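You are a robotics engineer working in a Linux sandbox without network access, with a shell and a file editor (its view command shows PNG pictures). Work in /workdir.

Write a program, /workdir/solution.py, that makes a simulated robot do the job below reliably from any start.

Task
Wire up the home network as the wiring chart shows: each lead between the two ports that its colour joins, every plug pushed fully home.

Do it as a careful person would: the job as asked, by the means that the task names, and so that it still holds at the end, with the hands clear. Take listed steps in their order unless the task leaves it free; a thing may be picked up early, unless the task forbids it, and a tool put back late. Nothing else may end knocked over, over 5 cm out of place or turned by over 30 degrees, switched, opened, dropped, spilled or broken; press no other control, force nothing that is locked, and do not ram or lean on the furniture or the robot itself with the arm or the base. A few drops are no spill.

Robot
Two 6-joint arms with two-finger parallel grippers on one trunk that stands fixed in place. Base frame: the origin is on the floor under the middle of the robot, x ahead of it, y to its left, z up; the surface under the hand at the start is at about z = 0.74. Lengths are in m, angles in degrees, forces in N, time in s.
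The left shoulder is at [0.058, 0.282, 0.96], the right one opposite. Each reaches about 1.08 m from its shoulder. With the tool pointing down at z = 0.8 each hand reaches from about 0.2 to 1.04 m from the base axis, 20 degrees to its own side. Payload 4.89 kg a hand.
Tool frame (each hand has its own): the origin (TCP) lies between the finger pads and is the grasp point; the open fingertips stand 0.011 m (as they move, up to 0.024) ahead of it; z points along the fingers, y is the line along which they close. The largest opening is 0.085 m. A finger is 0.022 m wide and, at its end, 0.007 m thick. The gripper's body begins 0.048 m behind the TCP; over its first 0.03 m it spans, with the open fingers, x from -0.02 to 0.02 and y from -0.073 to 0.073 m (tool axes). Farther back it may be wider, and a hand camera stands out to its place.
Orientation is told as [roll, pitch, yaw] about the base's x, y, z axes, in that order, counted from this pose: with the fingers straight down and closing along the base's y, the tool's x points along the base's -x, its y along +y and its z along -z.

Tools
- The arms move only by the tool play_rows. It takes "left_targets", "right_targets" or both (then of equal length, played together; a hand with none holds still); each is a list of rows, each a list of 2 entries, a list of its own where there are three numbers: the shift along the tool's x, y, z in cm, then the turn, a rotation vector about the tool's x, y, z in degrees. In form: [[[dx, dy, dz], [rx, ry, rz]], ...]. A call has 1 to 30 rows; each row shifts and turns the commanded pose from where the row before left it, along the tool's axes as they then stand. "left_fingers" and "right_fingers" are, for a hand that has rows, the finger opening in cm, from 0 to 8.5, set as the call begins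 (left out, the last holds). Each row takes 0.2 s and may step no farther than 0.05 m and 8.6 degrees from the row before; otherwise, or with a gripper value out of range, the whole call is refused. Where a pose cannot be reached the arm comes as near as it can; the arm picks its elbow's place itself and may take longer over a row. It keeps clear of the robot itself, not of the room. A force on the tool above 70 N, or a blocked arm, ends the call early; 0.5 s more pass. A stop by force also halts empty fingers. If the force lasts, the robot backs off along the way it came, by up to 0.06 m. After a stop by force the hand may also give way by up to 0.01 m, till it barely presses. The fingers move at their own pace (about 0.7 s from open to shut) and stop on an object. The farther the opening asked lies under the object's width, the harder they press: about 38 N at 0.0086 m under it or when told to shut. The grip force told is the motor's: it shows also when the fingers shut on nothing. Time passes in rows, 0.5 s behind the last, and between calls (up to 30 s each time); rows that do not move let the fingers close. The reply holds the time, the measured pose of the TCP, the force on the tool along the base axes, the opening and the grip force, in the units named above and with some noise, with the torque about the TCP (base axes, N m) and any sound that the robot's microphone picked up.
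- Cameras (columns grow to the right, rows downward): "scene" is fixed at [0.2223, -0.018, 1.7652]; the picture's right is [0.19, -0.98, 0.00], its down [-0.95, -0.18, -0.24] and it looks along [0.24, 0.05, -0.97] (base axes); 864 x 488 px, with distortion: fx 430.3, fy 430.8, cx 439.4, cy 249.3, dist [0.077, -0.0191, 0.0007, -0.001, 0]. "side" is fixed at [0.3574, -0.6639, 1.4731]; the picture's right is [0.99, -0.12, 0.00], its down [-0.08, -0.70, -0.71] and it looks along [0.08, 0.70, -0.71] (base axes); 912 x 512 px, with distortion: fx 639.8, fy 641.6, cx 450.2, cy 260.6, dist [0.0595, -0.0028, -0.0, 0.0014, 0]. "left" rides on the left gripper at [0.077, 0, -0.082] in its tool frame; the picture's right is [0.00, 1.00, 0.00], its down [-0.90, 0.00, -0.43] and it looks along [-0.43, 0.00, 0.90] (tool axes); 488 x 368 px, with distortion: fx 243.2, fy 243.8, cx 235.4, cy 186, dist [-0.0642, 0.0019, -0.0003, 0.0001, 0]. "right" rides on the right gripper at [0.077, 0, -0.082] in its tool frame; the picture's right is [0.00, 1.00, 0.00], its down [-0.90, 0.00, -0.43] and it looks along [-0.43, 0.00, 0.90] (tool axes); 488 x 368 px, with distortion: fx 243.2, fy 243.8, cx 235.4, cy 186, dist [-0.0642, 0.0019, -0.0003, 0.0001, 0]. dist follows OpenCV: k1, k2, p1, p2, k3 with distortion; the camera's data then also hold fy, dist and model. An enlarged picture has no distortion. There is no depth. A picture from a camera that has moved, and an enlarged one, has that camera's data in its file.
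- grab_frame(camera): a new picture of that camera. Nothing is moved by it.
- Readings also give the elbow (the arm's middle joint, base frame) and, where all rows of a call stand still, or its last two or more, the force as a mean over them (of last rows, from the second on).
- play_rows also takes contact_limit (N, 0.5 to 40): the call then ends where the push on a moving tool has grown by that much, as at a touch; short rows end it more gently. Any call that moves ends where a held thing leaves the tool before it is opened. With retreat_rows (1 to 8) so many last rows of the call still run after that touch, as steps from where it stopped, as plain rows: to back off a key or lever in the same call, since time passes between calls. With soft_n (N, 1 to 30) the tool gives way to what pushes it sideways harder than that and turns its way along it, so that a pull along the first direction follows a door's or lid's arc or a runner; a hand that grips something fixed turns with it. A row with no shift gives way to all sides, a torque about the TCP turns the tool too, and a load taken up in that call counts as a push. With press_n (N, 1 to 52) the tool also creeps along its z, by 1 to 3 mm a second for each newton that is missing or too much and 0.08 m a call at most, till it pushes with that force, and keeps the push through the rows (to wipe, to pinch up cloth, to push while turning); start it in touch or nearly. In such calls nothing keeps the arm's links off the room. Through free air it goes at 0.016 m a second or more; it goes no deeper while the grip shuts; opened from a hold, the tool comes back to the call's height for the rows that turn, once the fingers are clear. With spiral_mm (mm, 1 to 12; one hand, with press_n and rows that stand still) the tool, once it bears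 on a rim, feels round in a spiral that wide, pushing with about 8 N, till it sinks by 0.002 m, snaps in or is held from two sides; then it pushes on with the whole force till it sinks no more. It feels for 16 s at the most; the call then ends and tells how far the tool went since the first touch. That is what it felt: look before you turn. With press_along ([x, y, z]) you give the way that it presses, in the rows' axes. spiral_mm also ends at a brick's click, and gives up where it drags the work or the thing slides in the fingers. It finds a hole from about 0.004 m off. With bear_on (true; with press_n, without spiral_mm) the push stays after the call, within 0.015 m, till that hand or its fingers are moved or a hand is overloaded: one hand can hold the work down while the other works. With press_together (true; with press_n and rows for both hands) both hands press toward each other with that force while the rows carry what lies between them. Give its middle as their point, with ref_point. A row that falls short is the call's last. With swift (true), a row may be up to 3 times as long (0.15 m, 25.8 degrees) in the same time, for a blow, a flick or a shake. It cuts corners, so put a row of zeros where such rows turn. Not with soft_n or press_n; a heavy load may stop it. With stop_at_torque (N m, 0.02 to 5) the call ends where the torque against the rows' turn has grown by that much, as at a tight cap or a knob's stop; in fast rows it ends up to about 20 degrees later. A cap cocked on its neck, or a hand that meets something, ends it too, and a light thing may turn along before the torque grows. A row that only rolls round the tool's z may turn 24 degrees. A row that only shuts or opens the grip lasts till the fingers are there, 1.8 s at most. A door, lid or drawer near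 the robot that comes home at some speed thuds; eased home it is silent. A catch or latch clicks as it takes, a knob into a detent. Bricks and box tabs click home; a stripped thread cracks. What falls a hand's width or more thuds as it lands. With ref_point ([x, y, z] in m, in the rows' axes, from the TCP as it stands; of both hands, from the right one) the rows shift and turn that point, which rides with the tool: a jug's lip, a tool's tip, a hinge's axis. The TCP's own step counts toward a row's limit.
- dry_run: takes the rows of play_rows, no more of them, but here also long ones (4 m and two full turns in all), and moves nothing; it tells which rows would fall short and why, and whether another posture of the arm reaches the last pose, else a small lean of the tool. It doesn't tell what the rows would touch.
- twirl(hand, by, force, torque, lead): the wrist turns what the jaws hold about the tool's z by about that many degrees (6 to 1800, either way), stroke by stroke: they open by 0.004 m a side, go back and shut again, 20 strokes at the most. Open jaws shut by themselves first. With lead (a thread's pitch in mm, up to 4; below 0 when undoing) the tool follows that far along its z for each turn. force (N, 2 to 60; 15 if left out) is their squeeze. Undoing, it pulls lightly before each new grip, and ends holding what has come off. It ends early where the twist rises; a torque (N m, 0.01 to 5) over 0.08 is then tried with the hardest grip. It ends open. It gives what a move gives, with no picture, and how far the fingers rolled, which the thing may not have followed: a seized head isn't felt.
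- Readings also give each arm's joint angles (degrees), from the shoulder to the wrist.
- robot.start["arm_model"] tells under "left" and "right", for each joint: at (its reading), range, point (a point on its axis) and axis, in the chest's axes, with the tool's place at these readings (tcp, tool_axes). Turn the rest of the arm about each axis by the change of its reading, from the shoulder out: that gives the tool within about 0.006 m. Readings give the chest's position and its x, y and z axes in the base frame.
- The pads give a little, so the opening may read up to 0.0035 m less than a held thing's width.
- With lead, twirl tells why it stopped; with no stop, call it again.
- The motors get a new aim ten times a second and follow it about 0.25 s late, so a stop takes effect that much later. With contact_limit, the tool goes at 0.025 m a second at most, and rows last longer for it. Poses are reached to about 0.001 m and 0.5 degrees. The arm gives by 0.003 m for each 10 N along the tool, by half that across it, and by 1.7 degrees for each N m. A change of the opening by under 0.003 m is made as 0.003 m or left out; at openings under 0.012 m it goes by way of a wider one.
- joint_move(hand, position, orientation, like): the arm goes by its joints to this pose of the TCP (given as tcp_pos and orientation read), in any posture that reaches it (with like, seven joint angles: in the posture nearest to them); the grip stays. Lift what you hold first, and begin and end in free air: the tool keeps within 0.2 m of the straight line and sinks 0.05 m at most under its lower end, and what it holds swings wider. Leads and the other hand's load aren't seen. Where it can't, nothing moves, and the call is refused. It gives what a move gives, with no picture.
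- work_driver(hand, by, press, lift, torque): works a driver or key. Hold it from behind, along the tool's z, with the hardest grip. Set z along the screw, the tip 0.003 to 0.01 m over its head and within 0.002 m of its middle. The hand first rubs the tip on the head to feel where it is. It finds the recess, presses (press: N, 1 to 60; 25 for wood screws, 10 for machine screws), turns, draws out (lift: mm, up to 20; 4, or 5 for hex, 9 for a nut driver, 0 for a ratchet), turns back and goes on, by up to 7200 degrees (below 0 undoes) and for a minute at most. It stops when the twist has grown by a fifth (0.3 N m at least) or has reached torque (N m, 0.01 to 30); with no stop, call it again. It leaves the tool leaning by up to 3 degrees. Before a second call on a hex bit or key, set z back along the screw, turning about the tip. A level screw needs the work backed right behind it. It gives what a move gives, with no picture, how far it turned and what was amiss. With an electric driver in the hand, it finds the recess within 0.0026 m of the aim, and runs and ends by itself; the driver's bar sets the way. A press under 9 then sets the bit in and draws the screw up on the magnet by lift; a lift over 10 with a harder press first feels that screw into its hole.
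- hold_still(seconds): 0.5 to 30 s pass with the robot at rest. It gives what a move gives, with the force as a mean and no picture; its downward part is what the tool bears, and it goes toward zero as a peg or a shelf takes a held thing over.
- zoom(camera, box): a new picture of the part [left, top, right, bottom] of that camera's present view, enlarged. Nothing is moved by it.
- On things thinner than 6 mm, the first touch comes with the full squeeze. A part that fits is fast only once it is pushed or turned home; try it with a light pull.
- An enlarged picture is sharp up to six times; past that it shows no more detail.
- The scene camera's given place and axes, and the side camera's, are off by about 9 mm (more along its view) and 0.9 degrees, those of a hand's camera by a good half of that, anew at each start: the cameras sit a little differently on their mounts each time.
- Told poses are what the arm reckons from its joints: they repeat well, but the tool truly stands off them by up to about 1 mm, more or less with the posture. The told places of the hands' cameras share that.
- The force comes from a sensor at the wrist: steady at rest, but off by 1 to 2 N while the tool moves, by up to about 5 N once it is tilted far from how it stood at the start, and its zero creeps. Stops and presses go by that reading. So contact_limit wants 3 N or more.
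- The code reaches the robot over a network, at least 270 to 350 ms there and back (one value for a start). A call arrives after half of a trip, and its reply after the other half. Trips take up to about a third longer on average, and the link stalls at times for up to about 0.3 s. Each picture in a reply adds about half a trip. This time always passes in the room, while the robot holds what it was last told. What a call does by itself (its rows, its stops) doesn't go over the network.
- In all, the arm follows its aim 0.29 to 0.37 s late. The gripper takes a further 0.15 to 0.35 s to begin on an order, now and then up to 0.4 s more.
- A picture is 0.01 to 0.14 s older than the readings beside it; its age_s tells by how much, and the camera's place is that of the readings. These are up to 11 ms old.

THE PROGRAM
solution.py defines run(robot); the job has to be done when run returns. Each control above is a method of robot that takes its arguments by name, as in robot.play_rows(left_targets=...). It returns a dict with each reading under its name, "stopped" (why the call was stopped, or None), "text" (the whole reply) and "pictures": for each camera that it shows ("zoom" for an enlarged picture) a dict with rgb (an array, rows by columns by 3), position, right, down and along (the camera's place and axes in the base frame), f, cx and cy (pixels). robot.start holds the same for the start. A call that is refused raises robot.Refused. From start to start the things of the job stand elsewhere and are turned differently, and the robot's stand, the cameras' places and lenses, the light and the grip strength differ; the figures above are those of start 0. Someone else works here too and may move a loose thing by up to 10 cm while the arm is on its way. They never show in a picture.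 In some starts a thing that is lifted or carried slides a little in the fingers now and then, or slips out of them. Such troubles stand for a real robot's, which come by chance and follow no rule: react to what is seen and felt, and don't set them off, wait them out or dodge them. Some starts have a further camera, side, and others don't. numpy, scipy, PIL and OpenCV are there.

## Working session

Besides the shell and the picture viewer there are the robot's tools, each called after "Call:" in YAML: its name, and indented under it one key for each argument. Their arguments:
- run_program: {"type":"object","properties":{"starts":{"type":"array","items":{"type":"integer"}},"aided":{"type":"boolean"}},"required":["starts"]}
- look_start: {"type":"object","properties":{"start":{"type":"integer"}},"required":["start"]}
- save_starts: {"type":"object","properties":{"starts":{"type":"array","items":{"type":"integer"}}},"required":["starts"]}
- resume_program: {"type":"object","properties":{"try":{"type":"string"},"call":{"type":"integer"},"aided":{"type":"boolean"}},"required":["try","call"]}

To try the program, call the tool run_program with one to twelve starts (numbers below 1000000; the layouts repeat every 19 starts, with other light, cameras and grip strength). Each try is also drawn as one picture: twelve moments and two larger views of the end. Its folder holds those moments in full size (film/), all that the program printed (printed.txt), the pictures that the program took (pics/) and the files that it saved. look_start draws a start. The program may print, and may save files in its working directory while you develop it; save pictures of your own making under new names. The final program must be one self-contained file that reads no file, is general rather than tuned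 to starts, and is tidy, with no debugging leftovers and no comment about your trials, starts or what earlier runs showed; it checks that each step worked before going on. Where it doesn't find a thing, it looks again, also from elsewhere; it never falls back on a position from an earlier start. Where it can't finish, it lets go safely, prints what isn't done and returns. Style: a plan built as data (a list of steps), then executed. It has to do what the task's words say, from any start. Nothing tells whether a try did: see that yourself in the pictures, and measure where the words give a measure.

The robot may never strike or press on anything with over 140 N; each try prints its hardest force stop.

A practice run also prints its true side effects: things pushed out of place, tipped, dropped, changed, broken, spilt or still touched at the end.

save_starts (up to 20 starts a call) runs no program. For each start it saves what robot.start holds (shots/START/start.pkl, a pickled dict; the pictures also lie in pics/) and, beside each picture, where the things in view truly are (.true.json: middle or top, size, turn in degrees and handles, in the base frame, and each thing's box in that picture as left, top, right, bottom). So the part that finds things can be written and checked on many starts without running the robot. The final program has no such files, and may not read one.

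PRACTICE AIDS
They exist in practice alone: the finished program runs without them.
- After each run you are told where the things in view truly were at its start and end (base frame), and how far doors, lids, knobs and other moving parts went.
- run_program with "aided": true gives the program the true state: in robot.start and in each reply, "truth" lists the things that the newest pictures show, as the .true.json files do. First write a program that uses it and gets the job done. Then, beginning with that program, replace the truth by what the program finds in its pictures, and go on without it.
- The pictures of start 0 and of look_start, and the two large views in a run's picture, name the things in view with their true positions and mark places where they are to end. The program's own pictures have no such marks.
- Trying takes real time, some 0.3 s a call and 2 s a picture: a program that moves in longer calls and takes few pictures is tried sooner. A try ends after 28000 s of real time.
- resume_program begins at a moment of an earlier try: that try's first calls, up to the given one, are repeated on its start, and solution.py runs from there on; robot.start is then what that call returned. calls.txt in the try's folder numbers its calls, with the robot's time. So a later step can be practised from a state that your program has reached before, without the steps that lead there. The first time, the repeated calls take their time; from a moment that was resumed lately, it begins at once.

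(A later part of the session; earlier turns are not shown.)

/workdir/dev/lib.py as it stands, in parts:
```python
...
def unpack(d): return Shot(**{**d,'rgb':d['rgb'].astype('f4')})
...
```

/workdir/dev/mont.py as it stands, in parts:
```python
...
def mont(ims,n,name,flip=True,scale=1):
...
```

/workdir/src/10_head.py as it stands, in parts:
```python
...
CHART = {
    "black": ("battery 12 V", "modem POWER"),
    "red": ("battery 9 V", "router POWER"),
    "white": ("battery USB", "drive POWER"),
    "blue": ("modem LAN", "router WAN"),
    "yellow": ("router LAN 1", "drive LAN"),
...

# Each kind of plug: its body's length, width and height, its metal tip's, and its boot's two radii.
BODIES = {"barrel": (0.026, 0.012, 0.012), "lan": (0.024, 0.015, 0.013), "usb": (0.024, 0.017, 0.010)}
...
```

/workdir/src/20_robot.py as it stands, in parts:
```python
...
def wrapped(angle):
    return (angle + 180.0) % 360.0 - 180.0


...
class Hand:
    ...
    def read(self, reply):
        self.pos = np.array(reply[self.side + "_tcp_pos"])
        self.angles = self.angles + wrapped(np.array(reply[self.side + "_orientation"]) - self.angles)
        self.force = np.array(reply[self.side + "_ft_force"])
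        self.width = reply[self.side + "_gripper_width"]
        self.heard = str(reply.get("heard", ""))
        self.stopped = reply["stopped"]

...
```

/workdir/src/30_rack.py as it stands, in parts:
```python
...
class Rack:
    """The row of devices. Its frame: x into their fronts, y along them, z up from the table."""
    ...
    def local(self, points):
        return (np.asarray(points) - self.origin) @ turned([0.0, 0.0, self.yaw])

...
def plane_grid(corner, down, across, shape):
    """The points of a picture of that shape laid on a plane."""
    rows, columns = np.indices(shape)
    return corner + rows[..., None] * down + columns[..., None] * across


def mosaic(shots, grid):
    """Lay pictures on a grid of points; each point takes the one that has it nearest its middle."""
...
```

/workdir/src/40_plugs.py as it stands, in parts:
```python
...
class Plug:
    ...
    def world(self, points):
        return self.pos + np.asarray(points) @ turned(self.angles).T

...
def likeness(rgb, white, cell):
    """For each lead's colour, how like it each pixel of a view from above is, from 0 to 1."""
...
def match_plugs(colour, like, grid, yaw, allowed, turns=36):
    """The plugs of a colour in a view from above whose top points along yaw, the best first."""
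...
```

```bash
cd /workdir; cat src/30_rack.py src/40_plugs.py
```

```text
# ---------------------------------------------------------------- the row of devices


@dataclass
class Rack:
    """The row of devices. Its frame: x into their fronts, y along them, z up from the table."""
    origin: np.ndarray
    yaw: float
    offsets: dict = field(default_factory=dict)

    def world(self, points):
        return self.origin + np.asarray(points) @ turned([0.0, 0.0, self.yaw]).T

    def local(self, points):
        return (np.asarray(points) - self.origin) @ turned([0.0, 0.0, self.yaw])

    def port(self, name):
        return self.world([0.0, PORTS[name][0] + self.offsets.get(name, 0.0), PORT_HEIGHT])


def plane_grid(corner, down, across, shape):
    """The points of a picture of that shape laid on a plane."""
    rows, columns = np.indices(shape)
    return corner + rows[..., None] * down + columns[..., None] * across


def mosaic(shots, grid):
    """Lay pictures on a grid of points; each point takes the one that has it nearest its middle."""
    image, best = np.zeros(grid.shape, np.float32), np.full(grid.shape[:2], np.inf)
    for shot in shots:
        colours, seen = shot.sample(grid)
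        size = np.array(shot.rgb.shape[1::-1])
        cost = np.where(seen, np.abs(shot.project(grid) / size - 0.5).max(axis=-1), np.inf)
        image[cost < best] = colours[cost < best]
        best = np.minimum(best, cost)
    return image, np.isfinite(best)


def find_rack(shots):
    """Find the light and dark tops of the four devices in pictures from above."""
    cell, top = 0.003, TABLE_Z + 0.074
    along = 0.32 - cell * np.arange(214)
    depth = 0.095 - cell * np.arange(37)
    pattern = np.full((len(depth), len(along)), 0.4, np.float32)
    for left, right, _, deep, grey in DEVICES.values():
        pattern[np.ix_((depth > 0) & (depth < deep), (along < left) & (along > right))] = grey
    best = (0.0, None)
    for yaw in np.arange(-24.0, 24.1, 1.0):
        frame = Rack(np.array([0.65, 0.0, top]), yaw)
        grid = frame.world(plane_grid(np.array([0.35, 0.65, 0.0]), np.array([-cell, 0, 0]), np.array([0, -cell, 0]), (230, 434)))
        image, seen = mosaic(shots, grid)
        grey = image.min(axis=-1)
        grey[~seen] = np.median(grey[seen])
        _, score, _, (column, row) = cv2.minMaxLoc(cv2.matchTemplate(grey, pattern, cv2.TM_CCOEFF_NORMED))
        if score > best[0]:
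            origin = grid[row, column] - depth[0] * heading(yaw) - along[0] * heading(yaw + 90.0)
            best = (score, Rack(np.array([origin[0], origin[1], TABLE_Z]), yaw))
    return best[1] if best[0] > 0.55 else None


def port_pattern(name, cell):
    """How a port looks from the front: a dark hole with a grey rim on its device's face."""
    kind = PORTS[name][1]
    wide, high = PORT_MARKS[kind]
    half = np.ceil((np.array([high, wide]) / 2 + 0.0022) / cell).astype(int)
    z, y = (np.indices(2 * half + 1) - half[:, None, None]) * cell
    out = np.hypot(y, z) - wide / 2 if kind == "barrel" else np.maximum(np.abs(y) - wide / 2, np.abs(z) - high / 2)
    face = DEVICES[name.split()[0]][4]
    pattern = np.interp(out, [-0.0005, -0.0002, 0.0002, 0.0005], [0.11, 0.5, 0.5, face])
    return cv2.GaussianBlur(pattern.astype(np.float32), (0, 0), 0.0003 / cell)


def peak(scores):
    """The best score of a map, and its place between the cells as (row, column) from the middle."""
    row, column = np.unravel_index(np.argmax(scores), scores.shape)
    if not (0 < row < scores.shape[0] - 1 and 0 < column < scores.shape[1] - 1):
        return 0.0, np.zeros(2)
    place = []
    for index, (a, b, c) in ((row, scores[row - 1:row + 2, column]), (column, scores[row, column - 1:column + 2])):
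        place.append(index + 0.5 * (a - c) / min(a - 2 * b + c, -1e-9))
    return scores[row, column], np.array(place) - (np.array(scores.shape) - 1) / 2


def port_scores(shot, rack, name, middle, reach, cell):
    """How well the port's pattern fits around a point of the face; None if that is out of view."""
    pattern = port_pattern(name, cell)
    shape = np.array(pattern.shape) + 2 * round(reach / cell)
    down, across = -cell * UP, -cell * heading(rack.yaw + 90.0)
    grid = plane_grid(middle - (shape[0] - 1) / 2 * down - (shape[1] - 1) / 2 * across, down, across, shape)
    colours, seen = shot.sample(grid)
    if seen.mean() < 0.9:
        return None
    return cv2.matchTemplate(colours.min(axis=-1), pattern, cv2.TM_CCOEFF_NORMED)


def locate_port(shot, rack, name, middle, reach=0.003):
    """The point of the face at which the picture shows the port, or None."""
    cell = 0.00025
    scores = port_scores(shot, rack, name, middle, reach, cell)
    score, (row, column) = (0.0, (0, 0)) if scores is None else peak(scores)
    return middle - cell * (row * UP + column * heading(rack.yaw + 90.0)) if score > 0.6 else None


def sight_ports(shot, rack, reach):
    """The pixel of each port that a picture shows: first all ports together, then each alone."""
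    cell = 0.0005
    maps = [port_scores(shot, rack, name, rack.port(name), reach, cell) for name in PORTS]
    maps = [cv2.dilate(scores, np.ones((3, 5))) + scores for scores in maps if scores is not None]
    if len(maps) < 2:
        return {}
    _, (row, column) = peak(sum(maps))
    shift = -cell * (row * UP + column * heading(rack.yaw + 90.0))
    places = {name: locate_port(shot, rack, name, rack.port(name) + shift) for name in PORTS}
    return {name: shot.project(place) for name, place in places.items() if place is not None}


def calibrate(shots, rack):
    """Solve for the camera's mount and the ports' places from pictures at several angles.

    Gives the mount, the rack and the number of sightings that agree, within 0.5 mm, on them.
    """
    names = list(PORTS)

    def unpack(values):
        return values[:6], Rack(values[6:9], math.degrees(values[9]), dict(zip(names, values[10:])))

    def misses(values, sightings):
        mount, frame = unpack(values)
        result = []
        for shot, pixels in zip(shots, sightings):
            if pixels:
                shot = shot.remounted(mount)
                points = np.array([frame.port(name) for name in pixels])
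                scale = np.linalg.norm(points - shot.origin, axis=1, keepdims=True) / shot.focal
                result.append((shot.project(points) - np.array(list(pixels.values()))) * scale)
        return np.concatenate(result) if result else np.zeros((0, 2))

    def cost(values, sightings):
        return np.r_[misses(values, sightings).ravel(), 0.02 * values[:6], 0.1 * values[10:]] * 1000.0

    values = np.r_[np.zeros(6), rack.origin, math.radians(rack.yaw), np.zeros(len(names))]
    for reach, tolerance in ((0.018, 2.0), (0.005, 0.4), (0.003, 0.3)):
        mount, frame = unpack(values)
        sightings = [sight_ports(shot.remounted(mount), frame, reach) for shot in shots]
        for loss in ("soft_l1", "cauchy"):
            values = least_squares(cost, values, args=(sightings,), loss=loss, f_scale=tolerance, x_scale=0.001, max_nfev=40).x
    return (*unpack(values), int((np.linalg.norm(misses(values, sightings), axis=1) < 0.0005).sum()))

# ---------------------------------------------------------------- plugs in pictures


@dataclass
class Plug:
    """A plug: pos is the middle of its body's front end, and its x axis points to its tip."""
    colour: str
    kind: str
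    pos: np.ndarray
    angles: np.ndarray
    score: float = 0.0

    def world(self, points):
        return self.pos + np.asarray(points) @ turned(self.angles).T

    @property
    def middle(self):
        return self.world([-BODIES[self.kind][0] / 2, 0.0, 0.0])

    @property
    def section(self):
        """Its width and height as it lies."""
        _, wide, high = BODIES[self.kind]
        return (high, wide) if abs(self.angles[0]) > 45.0 else (wide, high)


def ramp(values, low, high):
    return np.clip((values - low) / (high - low), 0.0, 1.0).astype(np.float32)


def tints(rgb, white):
    """Log brightness and how red, yellow and blue each pixel is, against a neutral colour."""
    red, green, blue = np.moveaxis(np.log((rgb + 3.0 * white) / white), -1, 0)
    warm, sunny = red - green, green - blue
    return (red + green + blue) / 3, {"red": warm - 0.6 * np.abs(sunny),
                                      "yellow": sunny - 2.0 * np.abs(warm - 0.18),
                                      "blue": -1.5 * sunny - 0.5 * np.abs(warm + 0.28)}


def likeness(rgb, white, cell):
    """For each lead's colour, how like it each pixel of a view from above is, from 0 to 1."""
    light, hues = tints(cv2.GaussianBlur(rgb, (0, 0), 0.6), white)
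    size = np.maximum(np.round(np.array(light.shape[::-1]) * cell / 0.002).astype(int), 2)
    coarse = np.clip(cv2.resize(light, tuple(size), interpolation=cv2.INTER_AREA) * 45.0, 0, 255).astype(np.uint8)
    lift = light - cv2.resize(cv2.medianBlur(coarse, 25), light.shape[::-1]) / 45.0
    maps = {"red": ramp(hues["red"], 0.2, 0.5), "yellow": ramp(hues["yellow"], 0.3, 0.7), "blue": ramp(hues["blue"], 0.2, 0.45)}
    plain = 1.0 - ramp(np.maximum.reduce(list(hues.values())), 0.15, 0.35)
    return {**maps, "black": plain * ramp(-lift, 0.2, 0.45), "white": plain * ramp(lift, 0.08, 0.28)}


def stencil(kind, wide, yaw, cell):
    """Weights that add up to 1 over a lone plug of that width, with its middle at the centre."""
    half = round(0.044 / cell)
    x, y = (half - np.indices((2 * half + 1,) * 2)) * cell
    cosine, sine, _ = heading(yaw)
    along, aside = x * cosine + y * sine, np.abs(y * cosine - x * sine)
    end = BODIES[kind][0] / 2

    def band(back, front, inner, outer):
        edges = np.minimum.reduce([along - back, front - along, aside - inner, outer - aside])
        weights = ramp(edges, -cell / 2, cell / 2)
        return weights / weights.sum()

    return (0.45 * band(-end + 0.001, end - 0.001, -1.0, wide / 2 - 0.001)
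            + 0.25 * band(-end + 0.002, end - 0.002, wide / 2 - 0.003, wide / 2 - 0.0007)
            + 0.17 * band(-end - BOOT_LENGTH, -end, -1.0, 0.0025)
            + 0.13 * band(-end - 0.022, -end - BOOT_LENGTH, -1.0, 0.0016)
            - 0.45 * band(-end, end, wide / 2 + 0.0015, wide / 2 + 0.0045)
            - 0.25 * band(-end - 0.010, -end - 0.002, 0.0048, wide / 2 + 0.002)
            - 0.12 * band(end + 0.002, end + 0.009, -1.0, wide / 2 + 0.001)
            - 0.12 * band(end + 0.016, end + 0.026, -1.0, 0.003))


def match_plugs(colour, like, grid, yaw, allowed, turns=36):
    """The plugs of a colour in a view from above whose top points along yaw, the best first."""
    cell = float(np.linalg.norm(grid[0, 0] - grid[0, 1]))
    poses = [(kind, turn) for kind in sorted({PORTS[name][1] for name in CHART[colour]})
             for turn in np.arange(turns) * 360.0 / turns]
    scores, which = np.zeros(like.shape, np.float32), np.zeros(like.shape, int)
    for index, (kind, turn) in enumerate(poses):
        fits = cv2.filter2D(like, -1, stencil(kind, BODIES[kind][1], turn, cell), borderType=cv2.BORDER_CONSTANT)
        which[fits > scores] = index
        scores = np.maximum(scores, fits)
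    scores[~allowed] = 0.0
    plugs = []
    while len(plugs) < 5 and scores.max() > 0.4:
        _, score, _, (column, row) = cv2.minMaxLoc(scores)
        kind, turn = poses[which[row, column]]
        front = grid[row, column] + BODIES[kind][0] / 2 * heading(yaw + turn)
        plugs.append(Plug(colour, kind, front, np.array([0.0, 0.0, wrapped(yaw + turn)]), score))
        cv2.circle(scores, (column, row), round(0.013 / cell), 0.0, -1)
    return plugs


def solids(kind):
    """Points on the surface of a plug's body, boot and tip, which are each convex."""
    corners = np.array([[x, y, z] for x in (-1, 1) for y in (-1, 1) for z in (-1, 1)], float)
    octant = np.array([[i, j, 6 - i - j] for i in range(7) for j in range(7 - i)], float)
    octant /= np.linalg.norm(octant, axis=1, keepdims=True)
    half = np.array(BODIES[kind]) / 2
    body = (corners[:, None] * (half - ROUNDING + ROUNDING * octant)).reshape(-1, 3) - [half[0], 0, 0]
    around = np.linspace(0.0, 2 * math.pi, 24, endpoint=False)
    ring = np.c_[np.zeros(24), np.cos(around), np.sin(around)]
    boot = np.r_[BOOTS[kind][0] * ring - [2 * half[0], 0, 0], BOOTS[kind][1] * ring - [2 * half[0] + BOOT_LENGTH, 0, 0]]
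    length, wide, high = TIPS[kind]
    rim = ring * wide / 2 if kind == "barrel" else corners[4:] * [0, wide / 2, high / 2]
    return body, boot, np.r_[rim, rim + [length, 0, 0]]


def outline(plug, shot):
    """Points of the plug's coloured outline in a picture (in its own frame), with their outward normals."""
    parts = solids(plug.kind)
    pixels = [shot.project(plug.world(part)).astype(np.float32) for part in parts]
    orders = [cv2.convexHull(flat, returnPoints=False)[:, 0] for flat in pixels]
    eye = (shot.origin - plug.pos) @ turned(plug.angles)
    points, normals = [], []
    for part, hidden_by in ((0, (1, 2) if eye[0] > 0.0 else (1,)), (1, (0,))):
        loop = np.r_[orders[part], orders[part][0]]
        flat = pixels[part][loop]
        run = np.r_[0.0, np.cumsum(np.linalg.norm(np.diff(flat, axis=0), axis=1))]
        spots = np.arange(0.0, run[-1], 0.0008 * shot.focal / np.linalg.norm(eye))
        side = np.searchsorted(run, spots, side="right") - 1
        share = ((spots - run[side]) / (run[side + 1] - run[side]))[:, None]
        local = parts[part][loop[side]] * (1 - share) + parts[part][loop[side + 1]] * share
        along = (flat[side + 1] - flat[side]) / (run[side + 1] - run[side])[:, None]
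        where = shot.project(plug.world(local))
        keep = shot.holds(where, 6.0)
        for other in hidden_by:
            hull = pixels[other][orders[other]]
            keep &= np.array([cv2.pointPolygonTest(hull, (float(u), float(v)), True) < -2.0 for u, v in where])
        if part == 1:
            keep &= local[:, 0] > -BODIES[plug.kind][0] - BOOT_LENGTH + 1e-5
        points.append(local[keep])
        normals.append(np.c_[along[:, 1], -along[:, 0]][keep])
    return np.concatenate(points), np.concatenate(normals)


def contrast(shot, colour, white):
    """A picture in which a plug of that colour is higher than what lies round it."""
    light, hues = tints(cv2.GaussianBlur(shot.rgb, (0, 0), 0.8), white)
    if colour in hues:
        return np.clip(hues[colour], 0.05, 0.8).astype(np.float32)
    return (light if colour == "white" else -light).astype(np.float32)


def edges(plug, shot, image, reach):
    """Where the picture has the edge for each point of the outline, and how strong it is."""
    points, normals = outline(plug, shot)
    pixel = np.linalg.norm(plug.middle - shot.origin) / shot.focal
    start = shot.project(plug.world(points))
    span = max(3, round(reach / pixel))
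    offsets = np.arange(-span - 2, span + 3)
    lines = (start[:, None] + offsets[:, None] * normals[:, None]).astype(np.float32)
    if not len(lines):
        return points, normals, start, np.zeros(0), pixel
    profile = cv2.remap(image, lines, None, cv2.INTER_LINEAR, borderMode=cv2.BORDER_REPLICATE)
    drop = profile[:, :-4] + profile[:, 1:-3] - profile[:, 3:-1] - profile[:, 4:]
    drop = cv2.blur(drop, (1, 3))
    best = np.clip(np.argmax(drop * (1.0 - 0.5 * (offsets[2:-2] / span) ** 2), axis=1), 1, 2 * span - 1)
    a, b, c = (drop[np.arange(len(best)), best + step] for step in (-1, 0, 1))
    found = best - span + np.clip(0.5 * (a - c) / np.minimum(a - 2 * b + c, -1e-6), -0.5, 0.5)
    return points, normals, start + found[:, None] * normals, ramp(b, 0.05, 0.3), pixel


def fit_plug(plug, shots, white, leeway, reaches=(0.003, 0.002, 0.001, 0.0007, 0.0005)):
    """Move a plug's outline onto its edges in the pictures.

    leeway tells how far each of x, y, z, roll, pitch and yaw may be off. The score of the
    result is the part of the outline that lies on an edge.
    """
    images = [contrast(shot, plug.colour, white) for shot in shots]
    guess, leeway = np.r_[plug.pos, plug.angles], np.asarray(leeway, float)

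    def posed(values):
        pose = guess + values * leeway
        return replace(plug, pos=pose[:3], angles=pose[3:])

    def misses(values, found):
        moved = posed(values)
        return np.concatenate([((shot.project(moved.world(points)) - targets) * normals).sum(axis=1) * pixel
                               for shot, (points, normals, targets, _, pixel) in zip(shots, found)])

    values = np.zeros(6)
    for reach in reaches:
        found = [edges(posed(values), shot, image, reach) for shot, image in zip(shots, images)]
        strength = np.concatenate([item[3] for item in found])
        if len(strength) < 20:
            return replace(plug, score=0.0)
        for _ in range(4):
            miss = misses(values, found)
            slopes = np.array([misses(values + 1e-3 * unit, found) - miss for unit in np.eye(6)]).T / 1e-3
            weights = strength / (1.0 + (miss / (0.3 * reach)) ** 2) ** 2 / (0.0004 + 0.5 * reach) ** 2
            values -= np.linalg.solve(slopes.T @ (slopes * weights[:, None]) + np.eye(6), slopes.T @ (weights * miss) + values)
    return replace(posed(values), score=float(np.mean(strength * (np.abs(misses(values, found)) < 0.0003))))
```

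```bash
cd /workdir; cat dev/lib.py dev/t_rack.py
```

```text
import glob,pickle,json,time,sys,os
sys.path.insert(0,"/workdir")
for _f in sorted(glob.glob('/workdir/src/*.py')): exec(compile(open(_f).read(),_f,'exec'))
from dev.mont import mont
np.set_printoptions(precision=4,suppress=True,linewidth=170)
def unpack(d): return Shot(**{**d,'rgb':d['rgb'].astype('f4')})
def oldshot(p,mount):
    ax=Rotation.from_matrix(np.array([p['right'],p['down'],p['along']]).T).as_matrix()
    return Shot(p['rgb'].astype('f4'),np.array(p['position']),ax,p['f'],np.array([p['cx'],p['cy']])).remounted(mount)
def draw(shot,plug,col=(0,255,0),im=None):
    im=shot.rgb.astype('u1').copy() if im is None else im
    for u,v in shot.project(plug.world(outline(plug,shot)[0])): cv2.circle(im,(int(round(u*8)),int(round(v*8))),6,col,-1,cv2.LINE_AA,3)
    t=solids(plug.kind)[2]
    cv2.polylines(im,[(cv2.convexHull(shot.project(plug.world(t)).astype('f4'))*8).astype(int)],True,(255,0,255),1,cv2.LINE_AA,3)
    return im

import pickle, time
np.set_printoptions(precision=4,suppress=True,linewidth=170)
def run(robot):
    OUT=open('out.txt','w')
    def say(*a): print(*a,file=OUT,flush=True)
    hands=[Hand(robot,'left'),Hand(robot,'right')]
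    log=dict(over=[],cal={},survey=[])
    for h in hands:
        h.go([0.48,h.sign*0.2,1.25],[0,5,0],settle=2)
        log['over'].append(h.look(np.array([0.62,h.sign*0.1,0.8]),1.3))
    t=time.time(); rack=find_rack(log['over']); say(rack,time.time()-t)
    for h in hands: h.go([0.35,h.sign*0.55,1.2],[0,0,h.sign*20])
    for h in hands:
        shots=[]
        h.go(rack.world([-0.15,h.sign*0.2,0.3]),[0,0,0])
        ys=[0.19,-0.03]
        for tilt,yaw,dist,pitch in ((30,0,0.27,None),(55,-30,0.26,None),(55,0,0.24,None),(55,30,0.26,None)):
            for y in ys:
                tg=rack.world([0,h.sign*y,PORT_HEIGHT])
                p,a=view_pose(tg,dist,tilt,rack.yaw+yaw*h.sign,pitch)
                ok=h.go(p,a,settle=3); say(h.side,tilt,yaw,y,p,round(h.slack(p,a),3),ok)
                shots.append(h.look(tg,1.7))
            ys=ys[::-1]
        log['cal'][h.side]=shots
        t=time.time(); h.mount,r,n=calibrate(shots,rack)
        say('CAL',h.side,h.mount[:3]*1000,np.degrees(h.mount[3:]),r.origin,round(r.yaw,2),(np.array(list(r.offsets.values()))*1000).round(1),n,round(time.time()-t,1))
        h.go(rack.world([-0.15,h.sign*0.2,0.3]),[0,0,0])
        h.go([rack.origin[0]-0.14,rack.origin[1]+h.sign*0.22,1.22],[0,8,0],settle=3)
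        for y in (0.33,0.09):
            for x in (-0.11,-0.34):
                log['survey'].append(h.look(rack.world([x,h.sign*y,0]),3.0))
        log['truth'+h.side]=robot.grab_frame(camera=h.side)['truth']
        log['rack'+h.side]=vars(r)
        h.go([0.35,h.sign*0.55,1.2],[0,0,h.sign*20])
    pack=lambda s:{**vars(s),'rgb':s.rgb.astype('u1')}
    log['over']=[pack(s) for s in log['over']]; log['survey']=[pack(s) for s in log['survey']]
    log['cal']={k:[pack(s) for s in v] for k,v in log['cal'].items()}
    pickle.dump(log,open('log.pkl','wb'))
```

```bash
cd /workdir; python - <<'E'
import re
s=open('src/10_head.py').read()
i=s.index('# Each kind of plug')
s=s[:i]+'''# Each kind of plug: the length, width and height of its body and of its metal tip.
BODIES = {"barrel": (0.0265, 0.012, 0.012), "lan": (0.0265, 0.015, 0.013), "usb": (0.0265, 0.017, 0.0105)}
TIPS = {"barrel": (0.010, 0.0055, 0.0055), "lan": (0.013, 0.0117, 0.008), "usb": (0.0095, 0.012, 0.0045)}
ROUNDING = 0.003
BOOT_RADII = (0.0039, 0.0026)
BOOT_LENGTH = 0.010
'''
open('src/10_head.py','w').write(s)
s=open('src/40_plugs.py').read()
s=s.replace('BOOTS[kind][0]','BOOT_RADII[0]').replace('BOOTS[kind][1]','BOOT_RADII[1]')
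open('src/40_plugs.py','w').write(s)
E
cat dev/mont.py
cat > /tmp/t1.py <<'E'
exec(open('/workdir/dev/lib.py').read())
for st in (2,9):
    L=pickle.load(open(f'/workdir/runs/008_start{st}/log.pkl','rb'))
    rack=Rack(**L['rackleft'])
    shots=[unpack(d) for d in L['survey']]
    cell=0.001
    grid=rack.world(plane_grid(np.array([0.05,0.45,0.007]),np.array([-cell,0,0]),np.array([0,-cell,0]),(480,900)))
    im,seen=mosaic(shots,grid)
    loc=rack.local(grid)
    table=seen&(loc[...,0]<-0.01)&(loc[...,0]>-0.33)&(abs(loc[...,1])<0.33)
    white=np.median(im[table],axis=0); white/=white.mean(); print(white)
    t=time.time(); like=likeness(im,white,cell); print(time.time()-t)
    out=im.astype('u1').copy()
    tr=L['truthleft']+L['truthright']
    for c in CHART:
        t=time.time()
        pl=match_plugs(c,like[c],grid,rack.yaw,seen&(loc[...,0]<-0.003))
        for p in pl:
            print(st,c,p.kind,p.middle,p.angles[2],round(p.score,2))
        print(time.time()-t)
    for d in tr:
        if 'plug' in d['name']: print({k:d[k] for k in d if k in('name','centre','yaw','tilt')})
    ims=[out]+[np.dstack([like[c]*255]*3).astype('u1') for c in CHART]
    mont(ims,2,f'/workdir/view/like{st}.png',False,0.9)
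E
python /tmp/t1.py
```

```text
import cv2,numpy as np,pickle
def mont(ims,n,name,flip=True,scale=1):
    ims=[np.ascontiguousarray((im[::-1,::-1] if flip else im)[...,::-1]) for im in ims]
    h=max(i.shape[0] for i in ims); w=max(i.shape[1] for i in ims)
    ims=[cv2.copyMakeBorder(i,0,h-i.shape[0],0,w-i.shape[1],0) for i in ims]
    while len(ims)%n: ims.append(ims[0]*0)
    o=np.vstack([np.hstack(ims[i:i+n]) for i in range(0,len(ims),n)])
    if scale!=1: o=cv2.resize(o,None,fx=scale,fy=scale,interpolation=cv2.INTER_AREA)
    cv2.imwrite(name,o)
[1.0537 1.0184 0.9279]
0.01678776741027832
2 black barrel [0.5019 0.1364 0.7465] 80.02828438462569 0.95
2 black barrel [0.4628 0.1484 0.7465] 80.02828438462569 0.88
2 black barrel [ 0.6992 -0.4775  0.7465] -89.97171561537431 0.84
2 black barrel [0.2888 0.1653 0.7465] 150.0282843846257 0.82
2 black barrel [0.3299 0.0764 0.7465] 60.02828438462569 0.8
0.7163963317871094
2 red barrel [ 0.3901 -0.3316  0.7465] -69.97171561537431 0.99
2 red barrel [ 0.4271 -0.3176  0.7465] -69.97171561537431 0.99
2 red barrel [ 0.3861 -0.3186  0.7465] -69.97171561537431 0.7
2 red barrel [ 0.4231 -0.3046  0.7465] -69.97171561537431 0.68
2 red barrel [0.4447 0.4044 0.7465] -179.9717156153743 0.65
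0.7202911376953125
2 white barrel [0.4677 0.3824 0.7465] -179.9717156153743 0.87
2 white barrel [0.4858 0.2324 0.7465] 80.02828438462569 0.87
2 white usb [0.4478 0.2444 0.7465] 80.02828438462569 0.84
2 white barrel [0.6067 0.3785 0.7465] 0.028284384625692383 0.77
2 white barrel [0.5467 0.3815 0.7465] 0.028284384625692383 0.75
1.3859424591064453
2 blue lan [ 0.508  -0.1886  0.7465] -79.97171561537431 0.96
2 blue lan [ 0.548  -0.1835  0.7465] -79.97171561537431 0.93
2 blue lan [ 0.5901 -0.4405  0.7465] 80.02828438462569 0.6
2 blue lan [ 0.5852 -0.4755  0.7465] -89.97171561537431 0.58
2 blue lan [ 0.5601 -0.4405  0.7465] 90.02828438462569 0.57
0.6837575435638428
2 yellow lan [0.6238 0.1755 0.7465] 90.02828438462569 0.99
2 yellow lan [0.6638 0.1765 0.7465] 90.02828438462569 0.99
2 yellow lan [0.6228 0.1625 0.7465] 90.02828438462569 0.62
2 yellow lan [0.6628 0.1635 0.7465] 90.02828438462569 0.61
2 yellow lan [0.6278 0.1395 0.7465] -79.97171561537431 0.47
0.6800940036773682
{'name': 'black plug', 'centre': [0.463, 0.148, 0.746], 'yaw': -14.0, 'tilt': 90}
{'name': 'black plug', 'centre': [0.501, 0.135, 0.746], 'yaw': -12.0, 'tilt': 88}
{'name': 'red plug', 'centre': [0.387, -0.331, 0.746], 'yaw': -161.0, 'tilt': 90}
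{'name': 'red plug', 'centre': [0.425, -0.318, 0.746], 'yaw': -161.0, 'tilt': 90}
{'name': 'white plug', 'centre': [0.447, 0.242, 0.745], 'yaw': -14.0, 'tilt': 90}
{'name': 'white plug', 'centre': [0.486, 0.232, 0.746], 'yaw': -14.0, 'tilt': 90}
{'name': 'blue plug', 'centre': [0.507, -0.192, 0.746], 'yaw': -167.0, 'tilt': 90}
{'name': 'blue plug', 'centre': [0.547, -0.185, 0.746], 'yaw': -166.0, 'tilt': 90}
{'name': 'yellow plug', 'centre': [0.623, 0.178, 0.746], 'yaw': 1.0, 'tilt': 90}
{'name': 'yellow plug', 'centre': [0.663, 0.179, 0.746], 'yaw': 1.0, 'tilt': 90}
{'name': 'black plug', 'centre': [0.463, 0.148, 0.746], 'yaw': -14.0, 'tilt': 90}
{'name': 'black plug', 'centre': [0.501, 0.135, 0.746], 'yaw': -12.0, 'tilt': 88}
{'name': 'red plug', 'centre': [0.387, -0.331, 0.746], 'yaw': -161.0, 'tilt': 90}
{'name': 'red plug', 'centre': [0.425, -0.318, 0.746], 'yaw': -161.0, 'tilt': 90}
{'name': 'white plug', 'centre': [0.447, 0.242, 0.745], 'yaw': -14.0, 'tilt': 90}
{'name': 'white plug', 'centre': [0.486, 0.232, 0.746], 'yaw': -14.0, 'tilt': 90}
{'name': 'blue plug', 'centre': [0.507, -0.192, 0.746], 'yaw': -167.0, 'tilt': 90}
{'name': 'blue plug', 'centre': [0.547, -0.185, 0.746], 'yaw': -166.0, 'tilt': 90}
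{'name': 'yellow plug', 'centre': [0.623, 0.178, 0.746], 'yaw': 1.0, 'tilt': 90}
{'name': 'yellow plug', 'centre': [0.663, 0.179, 0.746], 'yaw': 1.0, 'tilt': 90}
[1.0255 1.0314 0.9431]
0.012660026550292969
9 black barrel [0.4182 0.195  0.7469] 119.99221155764064 0.94
9 black barrel [0.4532 0.214  0.7469] 119.99221155764064 0.93
9 black barrel [ 0.5991 -0.477   0.7469] -90.00778844235936 0.79
9 black barrel [ 0.5991 -0.446   0.7469] 89.99221155764064 0.78
9 black barrel [0.2382 0.163  0.7469] -10.007788442359356 0.77
0.694061279296875
9 red barrel [ 0.4482 -0.216   0.7469] -90.00778844235936 0.97
9 red barrel [ 0.4882 -0.216   0.7469] -90.00778844235936 0.89
9 red barrel [ 0.4862 -0.203   0.7469] 99.99221155764064 0.7
9 red barrel [0.3442 0.405  0.7469] 179.99221155764064 0.65
9 red barrel [ 0.4482 -0.202   0.7469] -90.00778844235936 0.65
0.6951518058776855
9 white barrel [0.3652 0.384  0.7469] 179.99221155764064 0.88
9 white usb [0.2962 0.11   0.7469] 119.99221155764064 0.85
9 white barrel [0.3322 0.126  0.7469] 119.99221155764064 0.84
9 white barrel [0.5072 0.379  0.7469] -0.007788442359327519 0.78
9 white barrel [0.4072 0.385  0.7469] 169.99221155764064 0.77
1.3885154724121094
9 blue lan [ 0.5032 -0.281   0.7469] -70.00778844235936 0.94
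9 blue lan [ 0.4642 -0.291   0.7469] -70.00778844235936 0.92
9 blue lan [ 0.4901 -0.475   0.7469] -90.00778844235936 0.65
9 blue lan [ 0.4901 -0.441   0.7469] 89.99221155764064 0.64
9 blue lan [ 0.4551 -0.44    0.7469] 99.99221155764064 0.63
0.6888387203216553
9 yellow lan [0.5702 0.205  0.7469] 109.99221155764064 0.98
9 yellow lan [0.5332 0.19   0.7469] 109.99221155764064 0.98
9 yellow lan [0.5382 0.177  0.7469] 109.99221155764064 0.58
9 yellow lan [0.5762 0.193  0.7469] -50.007788442359356 0.55
9 yellow lan [0.6042 0.148  0.7469] 159.99221155764064 0.52
0.7072892189025879
{'name': 'black plug', 'centre': [0.418, 0.195, 0.746], 'yaw': 27.0, 'tilt': 90}
{'name': 'black plug', 'centre': [0.454, 0.213, 0.746], 'yaw': 27.0, 'tilt': 90}
{'name': 'red plug', 'centre': [0.444, -0.217, 0.746], 'yaw': 178.0, 'tilt': 90}
{'name': 'red plug', 'centre': [0.484, -0.219, 0.746], 'yaw': 178.0, 'tilt': 90}
{'name': 'white plug', 'centre': [0.297, 0.11, 0.745], 'yaw': 25.0, 'tilt': 90}
{'name': 'white plug', 'centre': [0.333, 0.127, 0.746], 'yaw': 25.0, 'tilt': 90}
{'name': 'blue plug', 'centre': [0.461, -0.293, 0.746], 'yaw': -165.0, 'tilt': 90}
{'name': 'blue plug', 'centre': [0.5, -0.283, 0.746], 'yaw': -166.0, 'tilt': 90}
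{'name': 'yellow plug', 'centre': [0.531, 0.192, 0.746], 'yaw': 23.0, 'tilt': 90}
{'name': 'yellow plug', 'centre': [0.568, 0.207, 0.746], 'yaw': 23.0, 'tilt': 90}
{'name': 'black plug', 'centre': [0.418, 0.195, 0.746], 'yaw': 27.0, 'tilt': 90}
{'name': 'black plug', 'centre': [0.454, 0.213, 0.746], 'yaw': 27.0, 'tilt': 90}
{'name': 'red plug', 'centre': [0.444, -0.217, 0.746], 'yaw': 178.0, 'tilt': 90}
{'name': 'red plug', 'centre': [0.484, -0.219, 0.746], 'yaw': 178.0, 'tilt': 90}
{'name': 'white plug', 'centre': [0.297, 0.11, 0.745], 'yaw': 25.0, 'tilt': 90}
{'name': 'white plug', 'centre': [0.333, 0.127, 0.746], 'yaw': 25.0, 'tilt': 90}
{'name': 'blue plug', 'centre': [0.461, -0.293, 0.746], 'yaw': -165.0, 'tilt': 90}
{'name': 'blue plug', 'centre': [0.5, -0.283, 0.746], 'yaw': -166.0, 'tilt': 90}
{'name': 'yellow plug', 'centre': [0.531, 0.192, 0.746], 'yaw': 23.0, 'tilt': 90}
{'name': 'yellow plug', 'centre': [0.568, 0.207, 0.746], 'yaw': 23.0, 'tilt': 90}
```

View /workdir/view/like9.png

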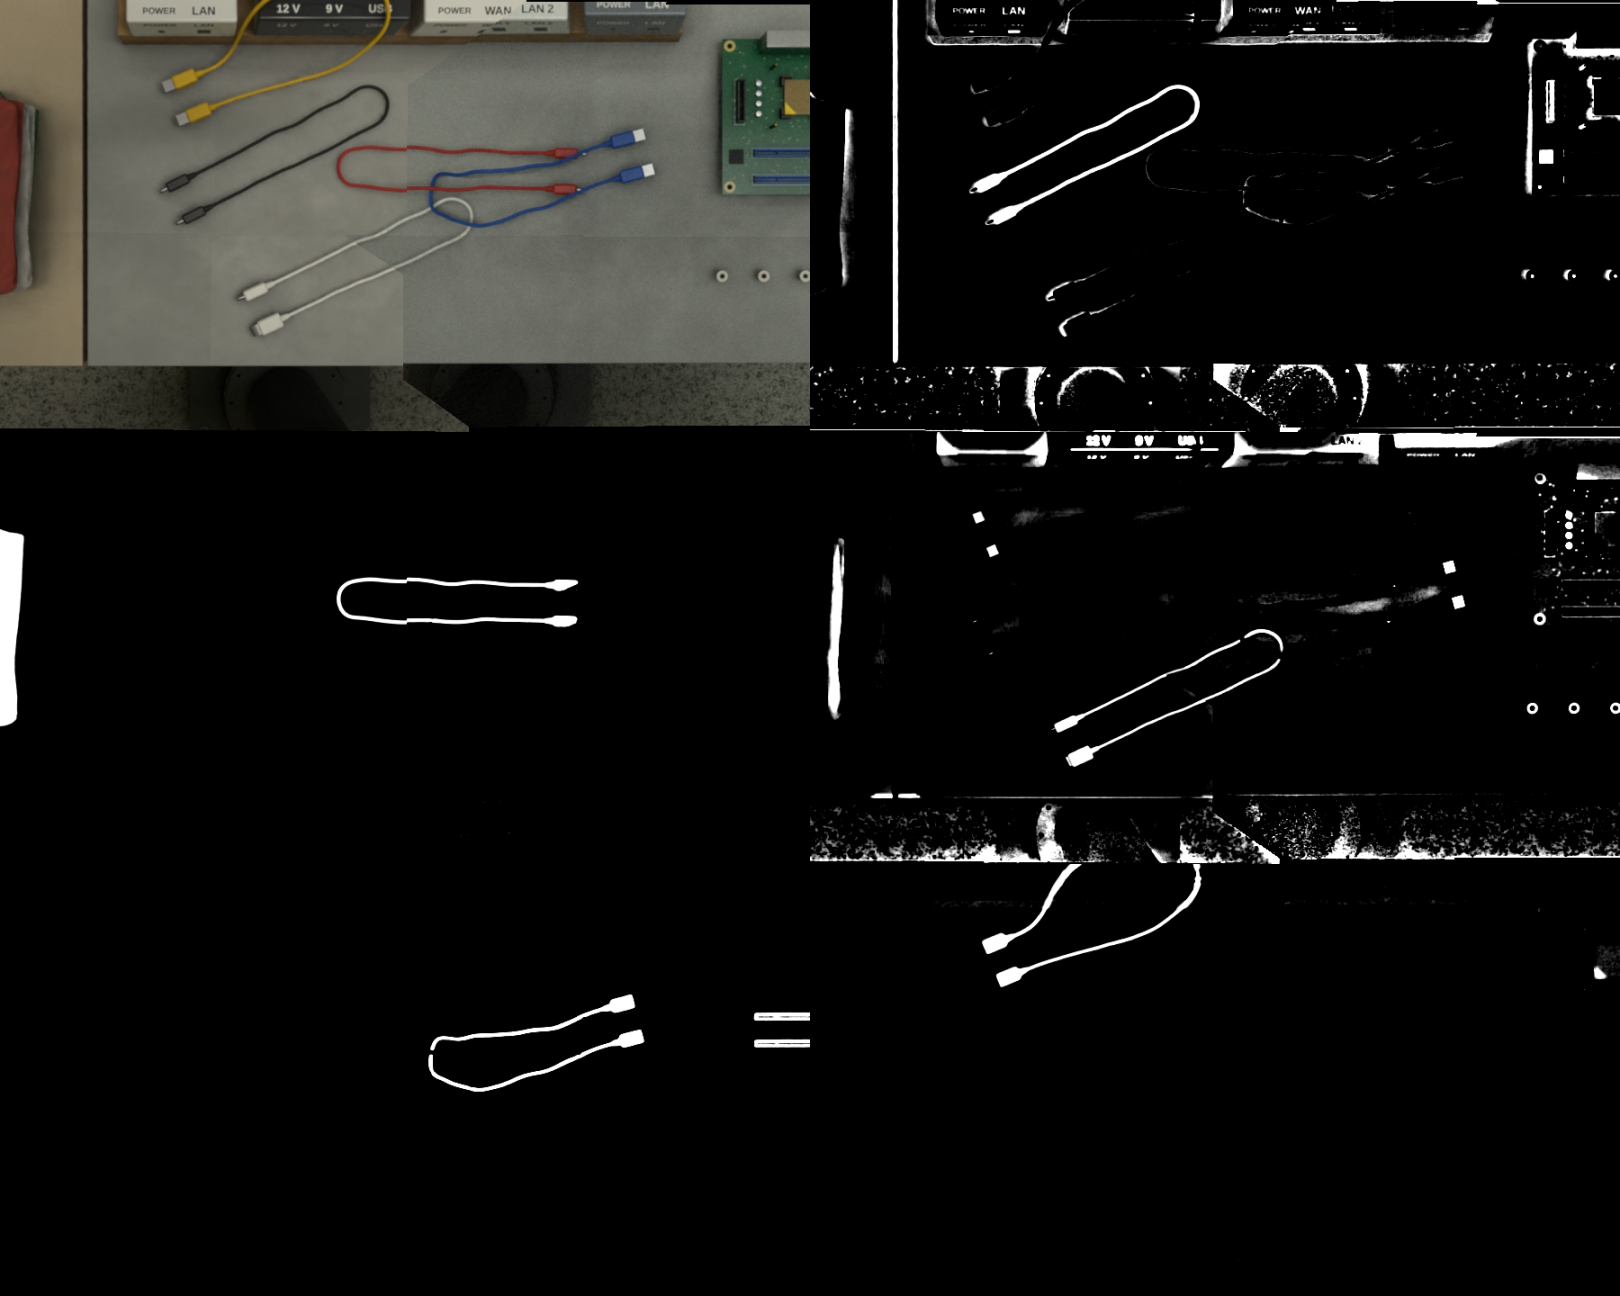

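```bash
cd /workdir; cat > /tmp/t2.py <<'E'
exec(open('/workdir/dev/lib.py').read())
for st in range(19):
    S=pickle.load(open(f'/workdir/shots/{st}/start.pkl','rb'))
    p=S['pictures']['scene']
    tr={}
    for f in glob.glob(f'/workdir/shots/{st}/pics/*.true.json'):
        J=json.load(open(f)); J=J if isinstance(J,list) else J.get('things',J)
        for d in J:
            tr[(d['name'],tuple(d.get('centre',d.get('top',[]))))]=d
    if st==0: print({k[0] for k in tr})
    mod=[k[1] for k in tr if 'router' in k[0]]
    pl=sorted((k[0][:3],k[1],d['yaw']) for k,d in tr.items() if 'plug' in k[0])
    fx=[0.558,0.608,0.658,0.708]; 
    if mod:
        f=min(fx,key=lambda v:abs(mod[0][0]-0.043-v)); y=mod[0][1]+0.09
    print(st,np.round(p['position'],2),p['rgb'].shape[1],round(p['f']),'| face',f,round(y,2),' '.join(f"{n}({(f-c[0])*1000:.0f},{(c[1]-y)*1000:.0f},{wrapped(a+90):.0f})" for n,c,a in pl if f-c[0]<0.11))
for r in ('004','006','007'):
    L=pickle.load(open(f'runs/{r}_start0/log.pkl','rb')); print(r,type(L),len(L), [ (i,list(d.keys())) for i,d in enumerate(L)][:1] if isinstance(L,list) else L.keys())
E
python /tmp/t2.py
```

```text
{'red plug', 'black lead', 'black plug', 'white lead', 'blue lead', 'yellow lead', 'wiring chart', 'white plug', 'blue plug', 'yellow plug', 'red lead'}Traceback (most recent call last):
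  File "/tmp/t2.py", line 16, in <module>
    print(st,np.round(p['position'],2),p['rgb'].shape[1],round(p['f']),'| face',f,round(y,2),' '.join(f"{n}({(f-c[0])*1000:.0f},{(c[1]-y)*1000:.0f},{wrapped(a+90):.0f})" for n,c,a in pl if f-c[0]<0.11))
                                                                                        ^
NameError: name 'y' is not defined
```

```bash
cd /workdir; cat > /tmp/t2.py <<'E'
exec(open('/workdir/dev/lib.py').read())
for st in range(19):
    S=pickle.load(open(f'/workdir/shots/{st}/start.pkl','rb'))
    p=S['pictures']['scene']
    tr={}
    for f in glob.glob(f'/workdir/shots/{st}/pics/*.true.json'):
        J=json.load(open(f)); J=J if isinstance(J,list) else J.get('things',J)
        for d in J:
            tr[(d['name'],tuple(d.get('centre',d.get('top',[]))))]=d
    ch=[k[1] for k in tr if 'chart' in k[0]][0]
    pl=sorted((k[0][:3],k[1],d['yaw']) for k,d in tr.items() if 'plug' in k[0])
    f=min([0.558,0.608,0.658,0.708],key=lambda v:abs(ch[0]-0.11-v)); y=ch[1]
    print(st,np.round(p['position'],2),p['rgb'].shape[1],round(p['f']),'| face',f,round(y,2),' '.join(f"{n}({(f-c[0])*1000:.0f},{(c[1]-y)*1000:.0f},{wrapped(a+90):.0f})" for n,c,a in pl if f-c[0]<0.11))
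print(ch)
for r in ('004','006','007'):
    L=pickle.load(open(f'runs/{r}_start0/log.pkl','rb')); print(r,type(L),len(L), [ (i,list(d.keys())) for i,d in enumerate(L)][:1] if isinstance(L,list) else L.keys())
E
python /tmp/t2.py
```

```text
0 [ 0.22 -0.02  1.77] 864 430 | face 0.708 0.01 yel(107,221,94)Traceback (most recent call last):
  File "/tmp/t2.py", line 10, in <module>
    ch=[k[1] for k in tr if 'chart' in k[0]][0]
       ~~~~~~~~~~~~~~~~~~~~~~~~~~~~~~~~~~~~~^^^
IndexError: list index out of range
```

```bash
cd /workdir; cat > /tmp/t2.py <<'E'
exec(open('/workdir/dev/lib.py').read())
for st in range(19):
    S=pickle.load(open(f'/workdir/shots/{st}/start.pkl','rb'))
    p=S['pictures']['scene']
    tr={}
    for f in glob.glob(f'/workdir/shots/{st}/pics/*.true.json'):
        J=json.load(open(f)); J=J if isinstance(J,list) else J.get('things',J)
        for d in J:
            tr[(d['name'],tuple(d.get('centre',d.get('top',[]))))]=d
    ch=[k[1] for k in tr if 'chart' in k[0]]
    pl=sorted((k[0][:3],k[1],d['yaw']) for k,d in tr.items() if 'plug' in k[0])
    f=max(c[0] for n,c,a in pl)
    print(st,np.round(p['position'],2),p['rgb'].shape[1],round(p['f']),'|',ch[0][:2] if ch else None,' '.join(f"{n}({c[0]*1000:.0f},{c[1]*1000:.0f},{wrapped(a+90):.0f})" for n,c,a in pl if f-c[0]<0.07))
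for r in ('004','006','007'):
    L=pickle.load(open(f'runs/{r}_start0/log.pkl','rb')); print(r,type(L),len(L), [ (i,list(d.keys())) for i,d in enumerate(L)][:1] if isinstance(L,list) else L.keys())
E
python /tmp/t2.py
```

```text
0 [ 0.22 -0.02  1.77] 864 430 | (0.839, 0.015) blu(551,-256,-56) yel(561,234,94) yel(601,236,94)
1 [ 0.36 -0.63  1.44] 864 656 | None yel(606,284,53) yel(639,251,47)
2 [ 0.45 -0.04  1.77] 864 446 | None yel(623,178,91) yel(663,179,91)
3 [0.06 0.73 1.49] 864 656 | (0.79, 0.063) blu(446,-103,-81) yel(477,293,111) yel(515,307,111)
4 [0.23 0.13 1.74] 864 424 | None yel(502,178,113) yel(538,194,113)
5 [0.18 0.59 1.45] 864 656 | None yel(509,175,107) yel(548,187,107)
6 [0.19 0.7  1.43] 864 648 | None blu(533,-146,-91) blu(573,-143,-90) yel(556,313,91) yel(596,316,93)
7 [0.27 0.12 1.74] 864 409 | None yel(542,190,95) yel(582,198,95)
8 [0.14 0.13 1.72] 864 451 | None blu(578,-75,-118) yel(582,372,108) yel(620,384,108)
9 [ 0.25 -0.64  1.48] 864 656 | (0.834, -0.038) blu(500,-283,-76) yel(531,192,113) yel(568,207,113)
10 [ 0.24 -0.03  1.74] 864 430 | None blu(577,-160,-92) blu(617,-152,-101) yel(589,260,85) yel(629,263,88)
11 [0.39 0.17 1.8 ] 864 485 | None bla(574,273,80) bla(613,266,80) blu(601,-209,-112) blu(638,-224,-112)
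12 [0.28 0.04 1.82] 864 384 | (0.841, 0.072) blu(539,-159,-58) blu(572,-138,-55) yel(528,355,105) yel(566,365,105)
13 [ 0.06 -0.64  1.41] 864 656 | (0.789, -0.041) blu(501,-297,-113) yel(506,228,91) yel(546,229,91)
14 [ 0.07 -0.63  1.38] 864 573 | None yel(602,145,111) yel(640,159,111)
15 [ 0.22 -0.67  1.16] 864 656 | None bla(621,271,84) blu(617,-119,-90) blu(657,-119,-90) yel(613,364,92)
16 [0.16 0.06 1.7 ] 864 423 | None blu(584,-210,-54) blu(615,-186,-52) yel(583,142,77) yel(622,133,77)
17 [0.15 0.71 1.48] 864 656 | (0.839, 0.065) blu(552,-114,-101) yel(555,359,60) yel(589,339,59)
18 [ 0.14 -0.6   1.4 ] 864 587 | (0.791, 0.071) blu(482,-118,-95) yel(499,252,113) yel(535,269,114)
004 <class 'list'> 10 [(0, ['tag', 'side', 'p', 'R', 'pic', 'w'])]
006 <class 'list'> 5 [(0, ['tag', 'side', 'p', 'R', 'pic', 'w'])]
007 <class 'list'> 12 [(0, ['tag', 'side', 'p', 'R', 'pic', 'w'])]
```

```bash
cd /workdir; cat > /tmp/t3.py <<'E'
exec(open('/workdir/dev/lib.py').read())
ims=[]
for r in ('004','006'):
    L=pickle.load(open(f'runs/{r}_start0/log.pkl','rb'))
    for d in L:
        print(r,d['tag'],d['p'],d['w'],round(d['pic']['f']))
        ims.append(d['pic']['rgb'])
mont(ims,4,'view/inhand.png',False,0.85)
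E
python /tmp/t3.py
```

```text
004 low [0.5606 0.2305 0.7859] 0.0304 716
004 held [0.5617 0.2306 0.7862] 0.0 716
004 pre [ 0.5749 -0.1019  0.8256] 0.0 710
004 in [ 0.5974 -0.1018  0.8256] 0.0 715
004 after [ 0.5982 -0.1014  0.895 ] 0.03 722
004 low [0.4551 0.2191 0.7755] 0.0268 714
004 held [0.4554 0.2199 0.7649] 0.012 712
004 pre [0.5783 0.1507 0.8046] 0.012 710
004 in [0.5939 0.1502 0.8049] 0.012 715
004 after [0.5944 0.1516 0.8749] 0.0281 720
006 drag [0.481  0.2319 0.7642] 0.0 468
006 drag [0.5353 0.234  0.764 ] 0.0 468
006 held [0.5158 0.2274 0.7654] 0.0149 959
006 pre [ 0.5751 -0.1028  0.8042] 0.0151 952
006 in [ 0.5964 -0.1019  0.8054] 0.0149 960
```

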